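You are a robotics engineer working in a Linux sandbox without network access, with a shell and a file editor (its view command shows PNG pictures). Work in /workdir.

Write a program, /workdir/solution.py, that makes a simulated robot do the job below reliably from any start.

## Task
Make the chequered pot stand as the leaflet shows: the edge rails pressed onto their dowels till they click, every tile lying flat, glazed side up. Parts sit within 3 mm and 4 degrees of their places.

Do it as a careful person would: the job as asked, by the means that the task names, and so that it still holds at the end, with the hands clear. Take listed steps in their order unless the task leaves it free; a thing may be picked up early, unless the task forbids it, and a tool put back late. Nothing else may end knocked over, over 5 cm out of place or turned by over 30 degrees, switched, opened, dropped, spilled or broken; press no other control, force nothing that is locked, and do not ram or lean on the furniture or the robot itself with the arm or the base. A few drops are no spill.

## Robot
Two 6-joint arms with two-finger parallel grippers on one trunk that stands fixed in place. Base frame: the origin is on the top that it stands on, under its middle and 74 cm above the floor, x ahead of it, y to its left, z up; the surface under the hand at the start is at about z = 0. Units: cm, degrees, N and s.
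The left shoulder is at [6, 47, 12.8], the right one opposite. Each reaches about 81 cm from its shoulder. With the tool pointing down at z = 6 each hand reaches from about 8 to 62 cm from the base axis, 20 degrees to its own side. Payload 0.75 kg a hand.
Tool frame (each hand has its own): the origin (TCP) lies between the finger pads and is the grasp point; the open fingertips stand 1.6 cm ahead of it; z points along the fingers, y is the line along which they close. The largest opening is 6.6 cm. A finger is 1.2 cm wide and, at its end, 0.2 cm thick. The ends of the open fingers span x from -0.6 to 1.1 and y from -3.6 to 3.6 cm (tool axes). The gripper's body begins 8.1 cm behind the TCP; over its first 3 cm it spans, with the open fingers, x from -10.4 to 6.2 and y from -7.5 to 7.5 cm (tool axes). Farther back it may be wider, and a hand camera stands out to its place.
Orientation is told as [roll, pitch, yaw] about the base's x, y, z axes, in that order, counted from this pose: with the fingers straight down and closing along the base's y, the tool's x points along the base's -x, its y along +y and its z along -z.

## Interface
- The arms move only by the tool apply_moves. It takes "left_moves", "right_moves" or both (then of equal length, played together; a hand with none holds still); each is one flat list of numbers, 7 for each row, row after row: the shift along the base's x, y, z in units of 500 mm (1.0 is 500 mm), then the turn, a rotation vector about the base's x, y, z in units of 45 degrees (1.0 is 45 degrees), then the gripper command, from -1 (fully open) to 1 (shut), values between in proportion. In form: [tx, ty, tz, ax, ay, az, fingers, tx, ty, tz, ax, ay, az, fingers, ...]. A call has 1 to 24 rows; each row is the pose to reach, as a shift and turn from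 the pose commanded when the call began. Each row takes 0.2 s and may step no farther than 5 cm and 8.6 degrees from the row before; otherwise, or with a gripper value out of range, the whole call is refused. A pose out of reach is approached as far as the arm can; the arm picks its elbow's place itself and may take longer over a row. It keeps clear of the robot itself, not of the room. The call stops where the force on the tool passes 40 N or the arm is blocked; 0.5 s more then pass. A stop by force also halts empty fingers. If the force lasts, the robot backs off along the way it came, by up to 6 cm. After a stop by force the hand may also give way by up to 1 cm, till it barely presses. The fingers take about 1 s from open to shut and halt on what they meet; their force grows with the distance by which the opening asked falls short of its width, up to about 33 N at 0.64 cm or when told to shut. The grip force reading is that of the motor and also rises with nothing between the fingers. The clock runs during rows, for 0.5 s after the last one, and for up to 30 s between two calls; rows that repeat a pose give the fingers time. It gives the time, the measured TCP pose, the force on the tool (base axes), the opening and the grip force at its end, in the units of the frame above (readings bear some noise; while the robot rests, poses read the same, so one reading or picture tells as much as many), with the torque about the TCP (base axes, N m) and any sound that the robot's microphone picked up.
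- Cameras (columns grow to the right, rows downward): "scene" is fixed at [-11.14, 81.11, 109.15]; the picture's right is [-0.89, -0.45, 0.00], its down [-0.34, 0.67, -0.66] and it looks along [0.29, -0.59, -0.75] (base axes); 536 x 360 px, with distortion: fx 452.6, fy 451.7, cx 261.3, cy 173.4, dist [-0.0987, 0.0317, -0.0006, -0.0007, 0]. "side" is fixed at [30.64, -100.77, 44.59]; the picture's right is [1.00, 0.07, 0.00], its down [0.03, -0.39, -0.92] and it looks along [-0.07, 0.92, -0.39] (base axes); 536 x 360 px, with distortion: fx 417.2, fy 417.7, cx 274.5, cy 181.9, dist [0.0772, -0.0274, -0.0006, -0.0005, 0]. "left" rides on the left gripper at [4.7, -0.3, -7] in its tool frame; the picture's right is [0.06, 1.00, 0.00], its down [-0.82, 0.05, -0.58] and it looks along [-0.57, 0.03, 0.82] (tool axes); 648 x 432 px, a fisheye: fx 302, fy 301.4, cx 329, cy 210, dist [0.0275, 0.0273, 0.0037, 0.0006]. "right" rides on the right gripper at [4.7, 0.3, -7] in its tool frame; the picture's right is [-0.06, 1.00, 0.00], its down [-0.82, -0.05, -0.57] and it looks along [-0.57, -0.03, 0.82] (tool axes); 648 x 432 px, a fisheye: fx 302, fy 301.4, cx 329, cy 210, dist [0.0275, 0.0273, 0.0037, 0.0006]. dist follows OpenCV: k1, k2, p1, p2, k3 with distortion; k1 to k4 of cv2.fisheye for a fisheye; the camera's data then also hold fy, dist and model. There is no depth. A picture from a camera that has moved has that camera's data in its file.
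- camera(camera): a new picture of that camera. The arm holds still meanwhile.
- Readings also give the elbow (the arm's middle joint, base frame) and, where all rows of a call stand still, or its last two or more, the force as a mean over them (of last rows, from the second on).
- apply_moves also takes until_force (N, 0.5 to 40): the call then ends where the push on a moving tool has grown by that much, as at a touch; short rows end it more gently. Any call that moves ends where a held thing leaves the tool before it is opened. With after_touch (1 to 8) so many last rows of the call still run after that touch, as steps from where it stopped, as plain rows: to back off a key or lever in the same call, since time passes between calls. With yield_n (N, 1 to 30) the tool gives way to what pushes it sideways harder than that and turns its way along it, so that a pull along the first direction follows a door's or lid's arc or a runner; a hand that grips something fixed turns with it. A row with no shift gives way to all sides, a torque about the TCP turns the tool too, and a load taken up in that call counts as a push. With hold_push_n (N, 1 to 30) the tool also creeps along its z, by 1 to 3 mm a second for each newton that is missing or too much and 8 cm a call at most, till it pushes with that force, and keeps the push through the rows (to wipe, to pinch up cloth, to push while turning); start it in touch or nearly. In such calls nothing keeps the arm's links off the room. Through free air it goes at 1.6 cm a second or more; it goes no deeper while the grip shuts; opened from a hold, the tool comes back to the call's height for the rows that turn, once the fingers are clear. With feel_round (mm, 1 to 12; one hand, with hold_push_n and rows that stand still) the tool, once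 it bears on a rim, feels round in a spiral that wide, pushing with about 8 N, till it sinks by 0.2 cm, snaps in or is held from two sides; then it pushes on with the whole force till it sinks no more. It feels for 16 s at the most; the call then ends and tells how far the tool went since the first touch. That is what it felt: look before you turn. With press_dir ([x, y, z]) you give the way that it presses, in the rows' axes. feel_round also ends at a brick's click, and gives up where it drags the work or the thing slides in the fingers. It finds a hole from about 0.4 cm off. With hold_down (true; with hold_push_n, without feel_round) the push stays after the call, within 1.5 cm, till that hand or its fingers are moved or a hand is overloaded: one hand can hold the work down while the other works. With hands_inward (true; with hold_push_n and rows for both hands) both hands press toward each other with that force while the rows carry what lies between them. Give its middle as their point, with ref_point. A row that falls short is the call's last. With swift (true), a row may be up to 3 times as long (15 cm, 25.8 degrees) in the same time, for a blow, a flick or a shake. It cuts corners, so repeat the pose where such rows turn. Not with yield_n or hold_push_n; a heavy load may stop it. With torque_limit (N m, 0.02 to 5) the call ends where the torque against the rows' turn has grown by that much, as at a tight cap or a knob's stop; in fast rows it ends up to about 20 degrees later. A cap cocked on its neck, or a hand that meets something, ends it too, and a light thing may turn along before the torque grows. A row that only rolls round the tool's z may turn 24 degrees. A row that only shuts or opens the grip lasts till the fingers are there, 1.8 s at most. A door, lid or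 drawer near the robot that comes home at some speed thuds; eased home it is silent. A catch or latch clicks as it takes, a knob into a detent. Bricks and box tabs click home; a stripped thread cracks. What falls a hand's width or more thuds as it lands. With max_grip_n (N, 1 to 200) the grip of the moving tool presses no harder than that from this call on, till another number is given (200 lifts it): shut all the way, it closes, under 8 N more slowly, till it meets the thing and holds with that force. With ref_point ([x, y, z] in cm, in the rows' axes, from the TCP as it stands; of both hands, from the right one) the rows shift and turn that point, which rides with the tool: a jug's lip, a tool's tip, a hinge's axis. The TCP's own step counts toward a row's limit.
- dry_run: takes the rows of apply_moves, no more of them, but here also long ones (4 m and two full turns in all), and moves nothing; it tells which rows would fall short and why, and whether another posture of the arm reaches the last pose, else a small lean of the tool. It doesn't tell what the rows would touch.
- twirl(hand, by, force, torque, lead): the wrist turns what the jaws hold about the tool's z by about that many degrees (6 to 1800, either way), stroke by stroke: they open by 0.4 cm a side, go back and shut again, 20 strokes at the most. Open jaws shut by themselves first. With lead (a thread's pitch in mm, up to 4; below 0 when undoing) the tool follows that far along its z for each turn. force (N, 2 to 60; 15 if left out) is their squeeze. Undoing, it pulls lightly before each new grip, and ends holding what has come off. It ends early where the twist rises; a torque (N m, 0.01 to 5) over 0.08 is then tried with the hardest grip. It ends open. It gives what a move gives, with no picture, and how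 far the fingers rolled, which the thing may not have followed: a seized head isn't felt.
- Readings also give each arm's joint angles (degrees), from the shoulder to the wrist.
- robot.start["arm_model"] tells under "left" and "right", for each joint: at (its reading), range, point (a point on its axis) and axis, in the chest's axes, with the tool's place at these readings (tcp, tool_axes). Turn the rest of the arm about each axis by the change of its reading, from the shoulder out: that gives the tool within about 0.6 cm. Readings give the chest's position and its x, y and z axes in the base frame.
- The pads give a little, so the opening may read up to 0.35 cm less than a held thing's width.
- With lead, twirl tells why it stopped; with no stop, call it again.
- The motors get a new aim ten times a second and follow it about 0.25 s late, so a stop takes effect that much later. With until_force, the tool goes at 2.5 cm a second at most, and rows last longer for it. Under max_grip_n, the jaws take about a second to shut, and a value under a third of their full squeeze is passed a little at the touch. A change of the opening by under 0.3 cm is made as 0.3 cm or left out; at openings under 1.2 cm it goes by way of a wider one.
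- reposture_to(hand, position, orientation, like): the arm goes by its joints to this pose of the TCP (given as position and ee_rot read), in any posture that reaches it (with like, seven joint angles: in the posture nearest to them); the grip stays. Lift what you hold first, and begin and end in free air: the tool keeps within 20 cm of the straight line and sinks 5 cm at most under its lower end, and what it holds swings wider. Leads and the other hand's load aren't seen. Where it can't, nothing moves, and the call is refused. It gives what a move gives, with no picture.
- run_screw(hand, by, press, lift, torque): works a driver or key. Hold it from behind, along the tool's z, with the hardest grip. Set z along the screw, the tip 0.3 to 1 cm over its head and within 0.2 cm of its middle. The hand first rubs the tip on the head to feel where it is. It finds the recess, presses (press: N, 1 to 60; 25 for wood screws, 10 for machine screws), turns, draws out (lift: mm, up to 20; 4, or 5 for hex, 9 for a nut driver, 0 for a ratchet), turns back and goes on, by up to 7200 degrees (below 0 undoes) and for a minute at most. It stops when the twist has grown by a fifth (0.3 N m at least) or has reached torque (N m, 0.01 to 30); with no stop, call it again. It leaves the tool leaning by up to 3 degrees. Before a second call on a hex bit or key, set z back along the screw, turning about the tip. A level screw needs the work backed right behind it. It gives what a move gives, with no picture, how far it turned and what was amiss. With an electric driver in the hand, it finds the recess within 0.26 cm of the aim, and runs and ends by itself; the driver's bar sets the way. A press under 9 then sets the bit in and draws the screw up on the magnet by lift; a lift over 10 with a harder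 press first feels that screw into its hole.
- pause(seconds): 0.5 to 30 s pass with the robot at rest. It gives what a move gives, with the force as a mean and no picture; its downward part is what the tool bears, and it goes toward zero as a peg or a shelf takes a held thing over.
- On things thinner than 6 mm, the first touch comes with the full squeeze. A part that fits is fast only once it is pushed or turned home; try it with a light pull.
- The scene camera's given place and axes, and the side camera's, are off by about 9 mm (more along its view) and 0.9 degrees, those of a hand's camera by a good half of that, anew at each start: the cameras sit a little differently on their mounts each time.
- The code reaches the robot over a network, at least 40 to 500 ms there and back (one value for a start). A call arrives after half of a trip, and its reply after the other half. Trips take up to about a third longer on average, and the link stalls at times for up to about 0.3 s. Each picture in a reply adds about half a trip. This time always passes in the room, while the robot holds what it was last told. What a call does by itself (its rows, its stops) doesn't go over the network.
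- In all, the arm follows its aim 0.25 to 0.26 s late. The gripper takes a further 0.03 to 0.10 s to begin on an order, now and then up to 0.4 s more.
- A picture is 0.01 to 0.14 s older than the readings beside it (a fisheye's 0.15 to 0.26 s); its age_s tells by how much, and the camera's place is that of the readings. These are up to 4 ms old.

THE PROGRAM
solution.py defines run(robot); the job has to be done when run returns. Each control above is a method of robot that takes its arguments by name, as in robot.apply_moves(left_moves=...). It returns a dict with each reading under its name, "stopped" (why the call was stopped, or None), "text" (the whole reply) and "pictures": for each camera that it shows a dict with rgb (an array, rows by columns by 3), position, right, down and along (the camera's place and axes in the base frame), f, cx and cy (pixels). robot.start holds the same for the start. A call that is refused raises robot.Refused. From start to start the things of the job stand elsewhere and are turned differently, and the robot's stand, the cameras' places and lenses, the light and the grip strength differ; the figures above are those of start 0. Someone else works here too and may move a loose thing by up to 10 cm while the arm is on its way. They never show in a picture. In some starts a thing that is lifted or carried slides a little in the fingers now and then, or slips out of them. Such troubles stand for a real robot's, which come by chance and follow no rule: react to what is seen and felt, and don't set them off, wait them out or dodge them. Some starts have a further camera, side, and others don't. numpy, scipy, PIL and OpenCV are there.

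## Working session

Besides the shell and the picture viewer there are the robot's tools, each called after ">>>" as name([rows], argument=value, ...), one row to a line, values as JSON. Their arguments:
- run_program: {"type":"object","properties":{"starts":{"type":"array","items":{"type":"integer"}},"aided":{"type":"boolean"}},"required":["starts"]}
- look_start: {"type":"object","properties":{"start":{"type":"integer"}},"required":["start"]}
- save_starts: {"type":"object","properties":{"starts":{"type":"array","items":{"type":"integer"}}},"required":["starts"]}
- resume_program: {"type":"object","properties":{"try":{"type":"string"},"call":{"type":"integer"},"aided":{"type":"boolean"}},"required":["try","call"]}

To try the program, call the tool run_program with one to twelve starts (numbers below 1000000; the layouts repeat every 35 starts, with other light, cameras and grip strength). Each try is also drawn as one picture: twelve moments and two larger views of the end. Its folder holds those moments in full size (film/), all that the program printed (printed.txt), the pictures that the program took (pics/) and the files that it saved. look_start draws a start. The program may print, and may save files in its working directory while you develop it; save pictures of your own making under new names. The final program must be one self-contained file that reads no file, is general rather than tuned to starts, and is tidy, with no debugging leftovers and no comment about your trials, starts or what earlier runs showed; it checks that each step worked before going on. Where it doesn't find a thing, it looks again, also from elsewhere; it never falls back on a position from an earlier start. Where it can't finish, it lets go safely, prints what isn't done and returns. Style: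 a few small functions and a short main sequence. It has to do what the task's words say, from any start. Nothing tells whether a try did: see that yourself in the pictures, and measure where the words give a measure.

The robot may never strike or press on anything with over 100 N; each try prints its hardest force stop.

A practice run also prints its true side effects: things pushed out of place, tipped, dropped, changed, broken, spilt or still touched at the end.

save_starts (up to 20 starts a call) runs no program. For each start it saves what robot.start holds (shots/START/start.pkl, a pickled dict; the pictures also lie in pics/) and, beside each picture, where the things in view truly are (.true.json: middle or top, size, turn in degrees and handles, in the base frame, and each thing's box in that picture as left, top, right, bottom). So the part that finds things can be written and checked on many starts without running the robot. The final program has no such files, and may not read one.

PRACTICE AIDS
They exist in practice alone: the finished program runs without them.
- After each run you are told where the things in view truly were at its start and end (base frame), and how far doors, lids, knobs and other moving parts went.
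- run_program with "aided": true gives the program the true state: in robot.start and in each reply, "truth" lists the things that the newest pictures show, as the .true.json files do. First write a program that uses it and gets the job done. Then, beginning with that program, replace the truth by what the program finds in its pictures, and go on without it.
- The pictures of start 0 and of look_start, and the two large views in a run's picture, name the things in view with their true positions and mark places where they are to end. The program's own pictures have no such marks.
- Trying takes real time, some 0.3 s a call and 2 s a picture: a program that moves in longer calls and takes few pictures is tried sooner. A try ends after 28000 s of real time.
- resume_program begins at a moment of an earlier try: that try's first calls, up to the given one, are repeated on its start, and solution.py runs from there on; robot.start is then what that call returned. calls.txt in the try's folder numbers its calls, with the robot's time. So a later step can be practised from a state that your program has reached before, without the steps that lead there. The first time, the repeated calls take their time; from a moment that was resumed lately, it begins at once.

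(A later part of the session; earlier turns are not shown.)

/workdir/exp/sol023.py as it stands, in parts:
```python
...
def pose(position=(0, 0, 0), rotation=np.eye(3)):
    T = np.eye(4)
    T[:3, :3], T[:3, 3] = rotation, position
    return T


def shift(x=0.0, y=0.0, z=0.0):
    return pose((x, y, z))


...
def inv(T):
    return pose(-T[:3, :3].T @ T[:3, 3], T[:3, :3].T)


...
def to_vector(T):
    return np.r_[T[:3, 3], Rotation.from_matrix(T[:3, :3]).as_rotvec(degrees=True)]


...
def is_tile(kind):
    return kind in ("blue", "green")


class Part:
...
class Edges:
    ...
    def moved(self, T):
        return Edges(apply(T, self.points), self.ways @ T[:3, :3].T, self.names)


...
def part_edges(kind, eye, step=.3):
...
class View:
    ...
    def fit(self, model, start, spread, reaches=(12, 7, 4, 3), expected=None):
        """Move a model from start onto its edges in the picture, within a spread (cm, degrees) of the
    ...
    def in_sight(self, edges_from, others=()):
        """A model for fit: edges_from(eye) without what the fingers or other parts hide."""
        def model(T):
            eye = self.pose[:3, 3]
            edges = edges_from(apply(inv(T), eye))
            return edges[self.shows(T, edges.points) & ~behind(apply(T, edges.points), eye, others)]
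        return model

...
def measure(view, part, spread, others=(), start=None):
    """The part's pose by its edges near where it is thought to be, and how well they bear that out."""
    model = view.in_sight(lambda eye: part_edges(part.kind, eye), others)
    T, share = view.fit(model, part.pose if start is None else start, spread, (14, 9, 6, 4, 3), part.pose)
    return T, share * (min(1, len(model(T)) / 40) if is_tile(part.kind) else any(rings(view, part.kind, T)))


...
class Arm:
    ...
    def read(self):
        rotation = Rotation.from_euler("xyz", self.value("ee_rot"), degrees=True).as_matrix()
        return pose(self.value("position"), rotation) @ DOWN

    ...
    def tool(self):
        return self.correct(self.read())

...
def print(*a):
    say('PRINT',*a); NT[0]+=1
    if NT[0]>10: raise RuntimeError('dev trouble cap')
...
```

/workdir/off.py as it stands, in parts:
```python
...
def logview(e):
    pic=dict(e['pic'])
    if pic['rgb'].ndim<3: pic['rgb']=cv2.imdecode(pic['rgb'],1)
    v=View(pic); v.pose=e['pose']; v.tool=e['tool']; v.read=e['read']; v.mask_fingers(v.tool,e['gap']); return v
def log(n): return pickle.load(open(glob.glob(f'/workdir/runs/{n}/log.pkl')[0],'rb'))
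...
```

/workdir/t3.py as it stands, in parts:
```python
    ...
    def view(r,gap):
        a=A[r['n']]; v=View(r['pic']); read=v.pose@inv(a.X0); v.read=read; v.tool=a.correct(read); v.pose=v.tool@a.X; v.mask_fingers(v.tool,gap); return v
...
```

View /workdir/v/a.png

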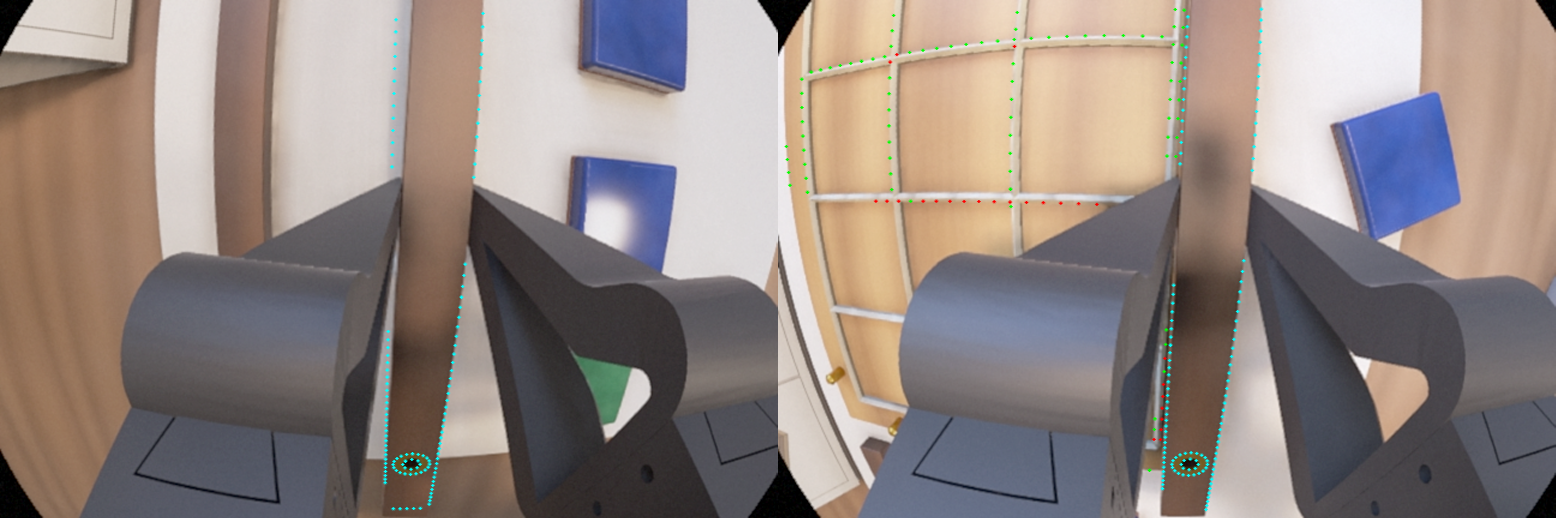

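```bash
cd /workdir; cat > /tmp/h.py <<'E'
exec(open('/workdir/off.py').read())
def meas(view,part,spread,reaches):
    px=inv(part.pose)@view.tool; P=shift(px[0,3])
    model=view.in_sight(lambda eye:part_edges(part.kind,eye+P[:3,3]).moved(inv(P)))
    T,s=view.fit(model,part.pose@P,spread,reaches); return T@inv(P),s
R={}
for f in sorted(glob.glob('runs/02[0-9]_start*/log.pkl')):
  run=f.split('/')[1]
  for e in log(run):
    if e['tag']!='pic' or not e['held'] or not e['where'].endswith('pick_up'): continue
    v=logview(e); kind,H=e['held']; Hc=H@shift(y=inv(H)[1,3]); px=inv(H)[0,3]
    p=Part(kind,v.tool@H); T0,s0=measure(v,p,(.6,.15,.5,4,6,4))
    q=Part(kind,v.tool@Hc); T1,s1=meas(v,q,(.4,.02,.3,1,3,2),(6,4,3,3))
    d0,d1=(to_vector(inv(q.pose@shift(px))@T@shift(px)) for T in (T0,T1))
    R.setdefault(kind if not is_tile(kind) else 'tile',[]).append(np.r_[s0,d0,s1,d1])
    if kind=='long' or s1<.7 or abs(d0-d1)[:3].max()>.1: print(run[1:],e['k'],kind,round(px,1),round(s0,2),d0,round(s1,2),d1)
for k,r in R.items(): print(k,len(r),'\n',np.mean(r,0),'\n',np.std(r,0))
E
python3 /tmp/h.py
```

```text
20_start0 22 long 0.9 0.92 [ 0.13 -0.   -0.1  -0.62  0.03 -0.11] 0.9 [ 0.13  0.   -0.11 -0.09 -0.   -0.11]
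20_start0 28 long 6.2 0.85 [ 0.2   0.01 -0.11 -0.19  0.42  0.26] 0.86 [ 0.09  0.01 -0.08 -0.24 -0.29  0.19]
20_start2 22 long 0.4 1.0 [ 0.1   0.01 -0.07  0.72 -0.29 -0.12] 1.0 [ 0.09  0.01 -0.06 -0.12 -0.29 -0.12]
20_start2 28 long 3.4 0.99 [-0.1   0.   -0.04 -0.82 -0.06  0.12] 0.99 [-0.1   0.01 -0.04 -0.19 -0.05  0.12]
20_start4 22 long 0.6 1.0 [-0.   -0.    0.01  0.01 -0.51 -0.02] 1.0 [-0.01 -0.    0.01  0.03 -0.51 -0.02]
20_start4 28 long 0.8 1.0 [-0.01 -0.   -0.01 -0.93  0.06  0.22] 1.0 [-0.    0.   -0.01 -0.09  0.05  0.22]
21_start1 22 long 0.6 1.0 [ 0.09  0.01 -0.02  0.46  0.03 -0.2 ] 1.0 [ 0.08  0.01 -0.02 -0.12  0.02 -0.2 ]
21_start1 28 long 0.9 1.0 [ 0.2   0.   -0.07 -0.22  0.18  0.02] 1.0 [ 0.19  0.   -0.06 -0.09  0.15  0.02]
21_start3 22 long 0.7 1.0 [ 0.13  0.   -0.03  0.33 -0.07 -0.01] 1.0 [ 0.12 -0.   -0.03  0.04 -0.09 -0.01]
21_start3 29 long 3.6 0.95 [ 0.01 -0.   -0.09 -0.36 -0.25 -0.06] 0.95 [ 0.01  0.   -0.08 -0.03 -0.26 -0.06]
21_start3 81 blue 0.9 1.0 [ 0.19  0.01  0.03  0.18 -0.12 -0.31] 0.54 [ 0.04  0.    0.01  0.05  0.02 -0.37]
21_start3 96 green 0.7 1.0 [ 0.19  0.    0.04 -0.27 -0.55  0.09] 0.41 [ 0.03 -0.    0.03 -0.   -0.4   0.02]
21_start5 22 long 0.8 0.94 [-0.06 -0.01  0.   -0.89  0.24  0.2 ] 0.94 [-0.06 -0.   -0.   -0.01  0.22  0.2 ]
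21_start5 30 long 6.0 0.9 [ 0.04 -0.   -0.04  0.13  0.67 -0.05] 0.9 [ 0.04 -0.   -0.03  0.09  0.67 -0.04]
21_start5 50 blue 0.8 1.0 [ 0.15 -0.02  0.08 -0.77 -2.2   0.11] 0.83 [ 0.13 -0.   -0.05 -0.14  0.6   0.31]
23_start24 22 long 0.5 1.0 [ 0.18  0.   -0.02  0.33 -0.13 -0.02] 1.0 [ 0.16 -0.   -0.02  0.03 -0.16 -0.02]
23_start24 28 long 3.4 0.99 [-0.03  0.   -0.03 -0.55 -0.28  0.04] 0.98 [-0.03  0.   -0.03 -0.12 -0.27  0.05]
23_start28 22 long 0.9 0.91 [ 0.21  0.03 -0.06  0.7  -0.01  0.19] 0.92 [0.22 0.02 0.   0.48 0.55 0.34]
23_start28 33 long 0.5 0.99 [-0.02 -0.01 -0.03  0.09 -0.88 -0.63] 0.99 [-0.02 -0.01 -0.03  0.11 -0.87 -0.63]
23_start28 39 long 0.8 0.95 [ 0.17  0.04 -0.04 -0.05 -0.25  0.17] 0.93 [0.16 0.02 0.07 0.29 0.48 0.36]
23_start5 22 long 0.9 0.94 [-0.05 -0.01  0.   -0.95 -0.03  0.23] 0.94 [-0.04  0.   -0.01 -0.03 -0.04  0.23]
23_start5 32 long 6.2 0.88 [ 0.14 -0.   -0.01  0.1   0.71 -0.04] 0.88 [ 0.04 -0.    0.02  0.07 -0.05 -0.05]
23_start6 22 long 0.9 0.94 [ 0.2   0.   -0.09 -0.22  0.49  0.09] 0.92 [ 0.18  0.   -0.08 -0.13  0.43  0.09]
23_start6 28 long 6.0 0.94 [ 0.17  0.01 -0.06 -0.18  0.1   0.37] 0.93 [ 0.17  0.01 -0.05 -0.15  0.1   0.37]
23_start7 24 long 0.6 0.99 [ 0.24  0.01  0.06  0.38 -0.38 -0.05] 0.98 [ 0.22  0.    0.06 -0.04 -0.43 -0.05]
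23_start7 33 long 0.8 1.0 [ 0.04  0.01 -0.06  0.02  0.05 -0.01] 1.0 [ 0.04  0.   -0.06 -0.1   0.06 -0.  ]
23_start8 22 long 0.9 0.92 [ 0.08 -0.   -0.06 -0.37  0.63 -0.06] 0.91 [ 0.08  0.   -0.06  0.    0.59 -0.06]
23_start8 28 long 6.0 0.9 [ 0.03  0.01 -0.07 -0.19  0.13  0.06] 0.9 [ 0.03  0.01 -0.07 -0.09  0.15  0.05]
long 25 
 [ 0.96  0.08  0.   -0.04 -0.13  0.02  0.03  0.95  0.07  0.   -0.03 -0.02  0.01  0.04] 
 [0.04 0.1  0.01 0.04 0.47 0.37 0.19 0.04 0.09 0.01 0.04 0.15 0.36 0.2 ]
short 31 
 [ 0.92  0.09  0.   -0.06  0.13  0.   -0.02  0.91  0.08 -0.   -0.06 -0.    0.02 -0.02] 
 [0.07 0.1  0.01 0.07 0.64 0.83 0.27 0.07 0.09 0.01 0.07 0.14 0.66 0.27]
tile 129 
 [ 1.    0.03 -0.    0.01 -0.   -0.02 -0.02  0.99  0.03  0.    0.01  0.01  0.01 -0.02] 
 [0.01 0.07 0.01 0.03 0.55 0.66 0.24 0.07 0.06 0.01 0.03 0.09 0.55 0.25]
```

```bash
cd /workdir && wc -l src/*.py && cat mk.sh
```

```text
  103 src/a_geometry.py
  125 src/b2_find.py
  274 src/b_vision.py
  151 src/c_arm.py
  263 src/d_scene.py
  194 src/e_pick.py
  194 src/f_fit.py
  114 src/g_main.py
 1418 total
#!/bin/bash
# mk.sh [extra files]: build solution.py
cd /workdir; cat src/{a_geometry,b_vision,b2_find,c_arm,d_scene,e_pick,f_fit,g_main}.py "$@" > solution.py; python3 -m py_compile solution.py && wc -l solution.py
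```

```bash
cd /workdir && cat src/a_geometry.py src/c_arm.py src/d_scene.py
```

```text
import itertools

import cv2
import numpy as np
from scipy.optimize import least_squares, linear_sum_assignment
from scipy.spatial.transform import Rotation

# ---------------------------------------------------------------- poses (4 x 4, cm)


def pose(position=(0, 0, 0), rotation=np.eye(3)):
    T = np.eye(4)
    T[:3, :3], T[:3, 3] = rotation, position
    return T


def shift(x=0.0, y=0.0, z=0.0):
    return pose((x, y, z))


def turn(axis, degrees):
    c, s = np.cos(np.radians(degrees)), np.sin(np.radians(degrees))
    i, j = {"x": (1, 2), "y": (2, 0), "z": (0, 1)}[axis]
    T = np.eye(4)
    T[i, i], T[i, j], T[j, i], T[j, j] = c, -s, s, c
    return T


def inv(T):
    return pose(-T[:3, :3].T @ T[:3, 3], T[:3, :3].T)


def apply(T, points):
    return np.asarray(points) @ T[:3, :3].T + T[:3, 3]


def from_vector(x):
    """Pose from a shift (cm) and a rotation vector (degrees)."""
    return pose(x[:3], Rotation.from_rotvec(x[3:], degrees=True).as_matrix())


def to_vector(T):
    return np.r_[T[:3, 3], Rotation.from_matrix(T[:3, :3]).as_rotvec(degrees=True)]


def difference(A, B):
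    """Shift and turn from B to A, in the base's axes."""
    return to_vector(pose(A[:3, 3] - B[:3, 3], A[:3, :3] @ B[:3, :3].T))


def distance(A, B):
    """How far two poses are apart as seen from above."""
    return np.linalg.norm(A[:2, 3] - B[:2, 3])


def angle(A, B):
    return np.linalg.norm(difference(A, B)[3:])


def heading(T):
    return np.degrees(np.arctan2(T[1, 0], T[0, 0]))


def tilt(T):
    return np.degrees(np.arccos(np.clip(T[2, 2], -1, 1)))


def level(x, y, z, yaw=0.0):
    return shift(x, y, z) @ turn("z", yaw)


def corners(size, centre=(0, 0, 0)):
    signs = [(x, y, z) for x in (-.5, .5) for y in (-.5, .5) for z in (-.5, .5)]
    return np.array(signs) * size + centre


# ---------------------------------------------------------------- arm kinematics

DOWN = turn("y", 180)
SHOULDER = np.array([6, 47, 12.8])
ELBOW_OFFSET, LINK, HAND = 6.0, 30.0, 20.0
JOINT_RANGE = np.array([(-175, 175), (-104, 70), (24, 178), (-175, 175), (14, 126), (-175, 175)])   # as it is used


def forward(side, q):
    """Tool pose for six joint angles; side is 1 for the left arm and -1 for the right."""
    return (pose(SHOULDER * (1, side, 1)) @ turn("z", -side * q[0]) @ turn("y", q[1])
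            @ shift(ELBOW_OFFSET, 0, LINK) @ turn("y", q[2]) @ shift(z=LINK)
            @ turn("z", -side * q[3]) @ turn("y", q[4]) @ turn("z", -side * q[5]) @ shift(z=HAND))


def joints(side, T):
    """Joint angles, elbow up, for a tool pose; the arm is straight if that is out of reach."""
    wrist = T[:3, 3] - HAND * T[:3, 2] - SHOULDER * (1, side, 1)
    upper, kink = np.hypot(ELBOW_OFFSET, LINK), np.arctan2(ELBOW_OFFSET, LINK)
    bend = np.arccos(np.clip((wrist @ wrist - upper**2 - LINK**2) / (2 * upper * LINK), -1, 1))
    slope = np.arctan2(np.hypot(*wrist[:2]), wrist[2])
    slope -= np.arctan2(LINK * np.sin(bend), upper + LINK * np.cos(bend))
    waist, shoulder, elbow = np.degrees([np.arctan2(wrist[1], wrist[0]), slope - kink, bend + kink])
    M = (turn("z", waist) @ turn("y", shoulder + elbow)).T @ T
    roll, pitch, spin = np.degrees([np.arctan2(M[1, 2], M[0, 2]), np.arccos(np.clip(M[2, 2], -1, 1)),
                                    np.arctan2(M[2, 1], -M[2, 0])])
    return np.array([-side * waist, shoulder, elbow, -side * roll, pitch, -side * spin])


# ---------------------------------------------------------------- an arm with its camera

OPEN = 6.6
LIFT = np.arange(6) == 1                            # the shoulder, which is far softer than the other joints
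SHOULDER_PLAY = 2.2                                 # degrees of its command that friction swallows at a reversal
BIAS_RANGE = ((-2, -1.5, -5, -5, -6, -5), (2, 2.6, 5, 5, 4, 5))     # degrees; beyond that something is in the way
RUN_UP = np.array([.5, 2.8, 1.2, 1, -1.5, -1])      # degrees, more than each joint's dead band


class Trouble(Exception):
    """A step didn't work."""


class Arm:
    def __init__(self, robot, name):
        self.robot, self.name, self.side = robot, name, 1 if name == "left" else -1
        self.reply = robot.start
        self.aim = self.read()          # the pose last commanded
        self.bias = 1.0 * LIFT          # command less reading, for each joint
        self.error = np.zeros(9)        # true less read: six joint angles and a shift
        self.gap = OPEN                 # the opening last commanded
        self.held = None                # the part in the fingers, in the tool's frame
        self.origin = None              # where that part was taken
        self.shunned = []               # poses at which it has been stopped or has missed a part
        self.clicks = 0                 # snaps heard, less the pops of rails coming off
        view = View(robot.start["pictures"][name])
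        self.given_mount = inv(self.aim) @ view.pose
        self.mount, self.mount_share = camera_mount(view, self.aim, self.opening())

    def value(self, key):
        return np.array(self.reply[f"{self.name}_{key}"], float)

    def opening(self):
        return float(self.value("opening"))

    def read(self):
        rotation = Rotation.from_euler("xyz", self.value("ee_rot"), degrees=True).as_matrix()
        return pose(self.value("position"), rotation) @ DOWN

    def correct(self, read, error=None):
        error = self.error if error is None else error
        return pose(error[6:]) @ forward(self.side, joints(self.side, read) + error[:6])

    def tool(self):
        return self.correct(self.read())

    def joints_for(self, tool):
        return joints(self.side, pose(-self.error[6:]) @ tool) - self.error[:6]

    def call(self, control, **arguments):
        try:
            reply = control(**arguments)
        except self.robot.Refused as refusal:
            raise Trouble(refusal)
        heard = str(reply.get("heard"))
        self.clicks += heard.count("snap") - heard.count("pop")
        return reply

    def look(self):
        view = View(self.call(self.robot.camera, camera=self.name)["pictures"][self.name])
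        view.read = view.pose @ inv(self.given_mount)
        view.tool = self.correct(view.read)
        view.pose = view.tool @ self.mount
        view.mask_fingers(view.tool, self.opening() + (.1 if self.held else 0))
        return view

    def play(self, poses):
        """Command the poses one after another."""
        fingers = 1 - 2 * self.gap / OPEN
        for first in range(0, len(poses), 24):
            chunk = poses[first:first + 24]
            rows = [np.r_[difference(T, self.aim) / (50, 50, 50, 45, 45, 45), fingers] for T in chunk]
            self.reply = self.call(self.robot.apply_moves, **{self.name + "_moves": np.ravel(rows).tolist()})
            self.aim = chunk[-1]
            halt = self.reply["stopped"] or next((key for key in self.reply if "out of reach" in key), None)
            if halt:
                self.aim = self.read()
                self.shunned.append(self.tool())
                raise Trouble(halt)

    def angles(self):
        return joints(self.side, self.read())

    def drive(self, *stages, speed=1.5):
        """Command one set of joint angles after another, at so many cm a row."""
        q, poses = joints(self.side, self.aim), []
        for goal in stages:
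            step = difference(forward(self.side, goal), forward(self.side, q))
            rows = int(max(np.linalg.norm(step[:3]) / speed, np.linalg.norm(step[3:]) / 7.5)) + 1
            poses += [forward(self.side, between) for between in np.linspace(q, goal, rows + 1)[1:]]
            q = goal
        self.play(poses)

    def travel(self, *tools, speed=3.5):
        """Go through these poses, to within a centimetre or two."""
        stages = [self.joints_for(tool) + self.bias * ~LIFT for tool in tools]
        self.drive(*stages, stages[-1], speed=speed)
        miss = self.joints_for(tools[-1]) - self.angles()
        if abs(miss).max() > 12:
            raise Trouble(f"the {self.name} arm didn't get where it was sent")
        self.bias = np.clip(self.bias + .8 * miss * ~LIFT, *BIAS_RANGE)

    def glide(self, tool, gain=.6):
        """Come down on a pose nearby, always in the same way so that friction repeats. Learns from the miss."""
        goal = self.joints_for(tool)
        stages = [goal + self.bias - RUN_UP * left for left in (1, 1, .7, .4, .2, .07, 0, 0)]
        if self.tool()[2, 3] < tool[2, 3] + .7:
            stages[:0] = [joints(self.side, self.aim) - LIFT * RUN_UP] * 2
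        self.drive(stages[0], *stages)
        self.bias = np.clip(self.bias + gain * (goal - self.angles()), *BIAS_RANGE)
        return difference(tool, self.tool())

    def settle(self, tool, tolerance, tries=5):
        """Glide until the tool is that near to its goal."""
        for _ in range(tries):
            miss = self.glide(tool)
            if np.hypot(*miss[:2]) < tolerance and abs(miss[2]) < 1.5 * tolerance and abs(miss[3:]).max() < 7 * tolerance:
                return True
        return False

    def lever(self, tool):
        """How far the tool sinks for each degree of the shoulder."""
        return np.radians(np.hypot(*(tool[:2, 3] - SHOULDER[:2] * (1, self.side))))

    def raised(self, tool, height):
        """The pose from which the shoulder alone lowers the tool to this one."""
        return self.correct(forward(self.side, self.joints_for(tool) - LIFT * height / self.lever(tool)))

    def push(self, tool, wind=0.0):
        """Command a pose without a run-up; wind is by how many degrees more the shoulder is to bear down."""
        q = self.joints_for(tool) + self.bias + LIFT * wind
        self.drive(q, q, speed=1)

    def rise(self, height):
        """Lift by the shoulder alone, which hardly sways the tool."""
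        q, lever = joints(self.side, self.aim), self.lever(self.tool())
        goal = self.angles()[1] - height / lever
        q[1] = goal + self.bias[1] - SHOULDER_PLAY
        for _ in range(3):
            self.drive(q, q, speed=2)
            short = self.angles()[1] - goal
            if height < 0 or short * lever < height / 3:
                return
            q[1] -= short

    def fingers(self, gap):
        self.gap = gap
        self.play([self.aim])
        return self.opening()


# ---------------------------------------------------------------- what is known of the table

BODY = np.vstack([corners((16.6, y, 3), (-2.1, 0, -9.6)) for y in (15, 5)])                 # in the tool's frame
JAWS = np.vstack([corners((2, 7.8, 0), (0, 0, 1.6)), corners((4, 11.6, 0), (0, 0, -2))])    # when they are open
PLINTH = (9.8, 6.1)                                     # radius and height of an arm's base
CARRY = 10.0                                            # height at which the tool crosses the table
SURVEY = ((14, 4, 0), (26, 16, 90), (30, 28, 90), (42, 24, 90), (46, 16, 90))       # x, y and yaw of views
SEARCH = ((38, 2, 90), (38, 20, 45), (42, 36, 45), (26, 42, 0), (18, 26, 45), (16, 10, 45))
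ERROR_SPREAD = (1.2, .5, .5, 3, 1.3, 2.5, .6, .6, .6)   # how far readings err: six joints and a shift


class Scene:
    def __init__(self, robot):
        self.arms = [Arm(robot, "right"), Arm(robot, "left")]
        self.active = None      # the arm that isn't parked
        self.begun = False      # whether any part has been taken yet
        self.board = None
        self.leaflet = None     # frame at the foot of the leaflet, which leans back behind the board
        self.loose = []         # parts that lie about
        self.fitted = []        # parts in their places, in the board's frame
        self.unchecked = []     # tiles among them that are to be looked at once more

    def open_places(self):
        return [place for place in leaflet_places()
                if all(distance(part.pose, place.pose) > 2 for part in self.fitted)]

    def rails(self):
        return [part for part in self.fitted if not is_tile(part.kind)]

    def clicks(self):
        return sum(arm.clicks for arm in self.arms)

    def others(self, part=None):
        fitted = [Part(other.kind, self.board @ other.pose) for other in self.fitted if other is not part]
        return fitted + [other for other in self.loose if other is not part]

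    def on_board(self, part):
        return (abs(apply(inv(self.board), part.pose[:3, 3])[:2]) < np.array(BOARD[:2]) / 2 + 1).all()

    def leaflet_room(self, points):
        if self.leaflet is None:
            return np.inf
        x, y, z = apply(inv(self.leaflet), points).T
        return np.maximum(.57 * z - x, abs(y) - 23).min()

    def note(self, part):
        """Enter a part that was seen, unless it is known already or only printed on the leaflet."""
        known = any(distance(part.pose, other.pose) < 2.6 and
                    (other in self.loose or other.kind == part.kind and part.pose[2, 3] < other.pose[2, 3] + .8)
                    for other in self.others())
        if not known and self.leaflet_room(part.pose[None, :3, 3]) > 1:
            self.loose.append(part)


def margins(scene, arm, tool):
    """For a tool pose: the joint angles, how near they come to their ends, and the room round gripper and load."""
    q = arm.joints_for(tool)
    body, jaws = apply(tool, BODY), apply(tool, JAWS)
    points = np.vstack([body, apply(tool @ arm.held.pose, corners(arm.held.size))]) if arm.held else body
    x, y, z = np.vstack([points, jaws]).T
    out = np.hypot(x - SHOULDER[0], abs(y) - SHOULDER[1])
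    plinth = np.linalg.norm(np.maximum(np.c_[out, z] - PLINTH, 0), axis=1) - 1.5
    mast = np.hypot(x - 1.2 + .36 * z, y) - 5
    room = min(body[:, 2].min() - 3, scene.leaflet_room(points), plinth.min(), out.min() - 5, mast.min())
    return q, np.minimum(q - JOINT_RANGE[:, 0], JOINT_RANGE[:, 1] - q).min(), room


def strain(scene, arm, tool, spin=0.0):
    """How awkward a tool pose is for the arm, whose last joint should be near spin; infinite if it can't be had."""
    q, margin, room = margins(scene, arm, tool)
    if margin < 6 or room < .5:
        return np.inf
    excess = np.array([(60 - q[2]) / 12, (abs(q[3]) - 20) / 25, (45 - q[4]) / 12, (22 - margin) / 10, 3 - room])
    shunned = sum(np.linalg.norm((tool - T)[:3, 3]) < 5 and angle(tool, T) < 7 for T in arm.shunned)
    return float((np.maximum(excess, 0)**2).sum()) + ((q[5] - spin) / 150)**2 + 8 * shunned


def sweep(arm, start, end, speed, bow, early):
    """Tool poses from start to end on a line that is bowed towards the arm's easiest spot.
    The tool turns about the vertical the way that the wrist allows, early or late."""
    step = arm.joints_for(end) - arm.joints_for(start)
    yaw = heading(end @ turn("z", 90)) - heading(start @ turn("z", 90))
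    yaw += 360 * round((arm.side * (step[5] - step[0]) - yaw) / 360)
    tip = difference(turn("z", -yaw) @ end, start)[3:]
    t = np.linspace(0, 1, 41)
    inward = np.r_[(28, 22 * arm.side) - (start + end)[:2, 3] / 2, 0]
    line = start[:3, 3] + np.outer(t, (end - start)[:3, 3]) + np.outer(bow * np.sin(np.pi * t), inward)
    turned = t + early * t * (1 - t)
    rows = np.maximum(np.linalg.norm(np.diff(line, axis=0), axis=1) / speed / .9,
                      np.diff(turned) * (abs(yaw) + np.linalg.norm(tip)) / 6.5)
    rows = np.r_[0, np.cumsum(rows + 1e-9)]
    marks = np.linspace(0, rows[-1], int(rows[-1]) + 2)
    marks = np.r_[marks[1] / 3, marks[1:-1], rows[-1] - marks[1] / 3, rows[-1]]
    return [pose(p, (turn("z", a * yaw) @ from_vector(np.r_[0, 0, 0, a * tip]) @ start)[:3, :3])
            for *p, a in zip(*(np.interp(marks, rows, values) for values in (*line.T, turned)))]


def route(scene, arm, start, end, speed):
    """The straightest sweep that keeps the arm within its range and clear of things."""
    best, most = None, -np.inf
    for bow in (0, .3, .6, 1):
        for early in (0, -.9, .9):
            tools = sweep(arm, start, end, speed, bow, early)
            spare = [min(margin / 3 - 1.5, room - 1.5) for _, margin, room in (margins(scene, arm, T) for T in tools)]
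            if min(spare) >= min(spare[0], spare[-1], .5) - .5:
                return tools
            if min(spare) > most:
                best, most = tools, min(spare)
    return best


def go(scene, arm, tool, speed=3.5):
    """Travel to a tool pose above everything on the table, with the other arm out of the way."""
    if scene.active not in (None, arm):
        park(scene, scene.active)
    scene.active = arm
    here, stops = arm.tool(), []
    if distance(tool, here) > 1.5 or angle(tool, here) > 12:
        start, end = (shift(z=max(CARRY - T[2, 3], 0)) @ T for T in (here, tool))
        stops = [start] + route(scene, arm, start, end, speed)
    arm.travel(*stops, tool, speed=speed)


def park(scene, arm):
    scene.active = None
    go(scene, arm, shift(27, 42 * arm.side, 22) @ DOWN)
    scene.active = None


def view_from(scene, arm, x, y, yaw, height=20, lean=15):
    """A picture from above a point, or from as near to it as the arm comes with ease."""
    for back in np.arange(0, 1, .05):
        spot = (1 - back) * np.array([x, y]) + back * np.array([25, 25 * arm.side])
        tool = level(*spot, height, yaw * arm.side) @ DOWN @ turn("y", lean)
        if strain(scene, arm, tool) < 4:
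            go(scene, arm, tool)
            return arm.look()
    raise Trouble(f"the {arm.name} arm can't look there")


# ---------------------------------------------------------------- the board and the arms' errors

def handle_side(view, board):
    """The board's pose, turned so that its handle lies towards -y; None if the picture leaves that open."""
    handle = np.array([(x, -y, -.4) for x in (-1.3, 1.3) for y in (13.3, 14, 14.7)])
    woods = []
    for T in (board, board @ turn("z", 180)):
        seen = handle[view.shows(T, handle)]
        beside = np.vstack([handle + (4, 0, 0), handle - (4, 0, 0)])
        beside = beside[view.shows(T, beside)]
        if len(seen) < 3 or len(beside) < 3:
            woods.append(0.0)
        else:
            woods.append(view.tint_at(T, seen, "wood") - view.tint_at(T, beside, "wood"))
    return (board if woods[0] > woods[1] else board @ turn("z", 180)) if max(woods) > .04 else None


def in_fingers(arm, view):
    return [Part(arm.held.kind, view.tool @ arm.held.pose)] if arm.held else []


def keep_board(scene, seen):
    scene.board = level(*seen[:2, 3], MAT + BOARD[2], heading(seen))
    return seen


def locate_board(scene, arm):
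    """Look for the board from one place after another."""
    near = [] if scene.board is None else [scene.board[:2, 3]]
    for x, y in near + [(36, 0), (36, -12), (36, 12), (26, 0), (36, -24), (36, 24)]:
        view = view_from(scene, arm, x, y, 90, 20, 20)
        yaws = np.arange(0, 180, 3) if scene.board is None else heading(scene.board) + np.arange(-60, 61, 3)
        board, share = find_board(view, (x, y), 25, scene.fitted, in_fingers(arm, view), yaws)
        if share > SURE and scene.board is None:
            board = handle_side(view, board)
        if share > SURE and board is not None:
            return keep_board(scene, board)
    raise Trouble("the board isn't to be seen")


def see_board(scene, arm, view, hiding=()):
    """The board's pose as this picture shows it near where it was; None if it doesn't."""
    hiding = in_fingers(arm, view) + scene.loose + list(hiding)
    seen, share = measure_board(view, scene.board, scene.fitted, (1, 1, .3, .8, .8, 2), hiding)
    if share < .7:
        starts = [scene.board @ shift(x, y) for x in (-.6, 0, .6) for y in (-.6, 0, .6) if x or y]
        fits = [measure_board(view, start, scene.fitted, (1, 1, .3, .8, .8, 2), hiding) for start in starts]
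        seen, share = max([(seen, share)] + fits, key=lambda fit: fit[1])
    return keep_board(scene, seen) if share > .55 else None


def fit_errors(scene, sights):
    """Fit the errors of both arms' readings, and the board's place, to sights of the board.
    A sight is (arm, tool pose as read, board in the tool's frame). Returns the misfit."""
    def errors(x):
        return dict(zip(scene.arms, x[3:].reshape(2, 9)))

    def misfit(x):
        board, error = level(x[0], x[1], MAT + BOARD[2], x[2]), errors(x)
        tools = [arm.correct(read, error[arm]) for arm, read, _ in sights]
        seen = [difference(tool @ sight[2], board) / np.repeat((.07, .25), 3) for tool, sight in zip(tools, sights)]
        strayed = [(tool - sight[1])[:3, 3] / .8 for tool, sight in zip(tools, sights)]
        return np.r_[np.ravel(seen), np.ravel(strayed), x[3:] / np.tile(ERROR_SPREAD, 2)]

    fit = least_squares(misfit, np.r_[scene.board[:2, 3], heading(scene.board), np.zeros(18)], loss="soft_l1")
    scene.board = level(*fit.x[:2], MAT + BOARD[2], fit.x[2])
    for arm, error in errors(fit.x).items():
        arm.error = error
    return np.sqrt(np.mean(fit.fun[:6 * len(sights)]**2))


def calibrate(scene):
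    """Let both arms look at the board from several sides until their views agree."""
    for arm in scene.arms:
        park(scene, arm)
    for _ in range(3):
        locate_board(scene, scene.arms[0])
        sights = []
        for arm in scene.arms:
            for dx, dy, height, yaw, lean in ((0, 5, 18, 90, 20), (1, 4, 10, 90, 22), (-3, 5, 12, 45, 15), (-5, 6, 13, 0, 10)):
                x, y = scene.board[:2, 3]
                view = view_from(scene, arm, x + dx, y + dy * arm.side, yaw, height, lean)
                seen, share = find_board(view, (x, y), 5, yaws=heading(scene.board) + np.arange(-12, 13, 3))
                if share > .7:
                    sights.append((arm, view.read, inv(view.tool) @ seen))
        if all(sum(sight[0] is arm for sight in sights) >= 3 for arm in scene.arms) and fit_errors(scene, sights) < 2:
            scene.leaflet = shift(*scene.board[:2, 3] + (15.2, -2))
            return
    raise Trouble("the hand cameras' views of the board don't agree")


# ---------------------------------------------------------------- the loose parts

def look_round(scene, arm, spots):
    """Enter the loose parts that are seen from above these spots (x, y, yaw), the nearest sightings first."""
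    sightings = []
    for spot in spots:
        view = view_from(scene, arm, *spot)
        for kind in {place.kind for place in scene.open_places()}:
            parts = find_parts(view, kind, view.pose[:2, 3], 32)
            if scene.begun:
                parts += find_parts(view, kind, scene.board[:2, 3], 13, scene.board[2, 3] + 1.3)
            sightings += [(np.linalg.norm((part.pose - view.pose)[:3, 3]), part) for part in parts
                          if is_tile(kind) or sum(rings(view, kind, part.pose)) == 2]
    for _, part in sorted(sightings, key=lambda sighting: sighting[0]):
        scene.note(part)


def survey(scene):
    for arm in scene.arms[::-1]:
        look_round(scene, arm, [(x, y * arm.side, yaw) for x, y, yaw in SURVEY])


def search(scene, kind):
    """Look from one place after another until a loose part of the kind is known."""
    for spots in (SEARCH, SURVEY):
        for arm in sorted(scene.arms, key=lambda arm: arm is not scene.active):
            for x, y, yaw in spots:
                if any(part.kind == kind for part in scene.loose):
                    return
                look_round(scene, arm, [(x, y * arm.side, yaw)])
```

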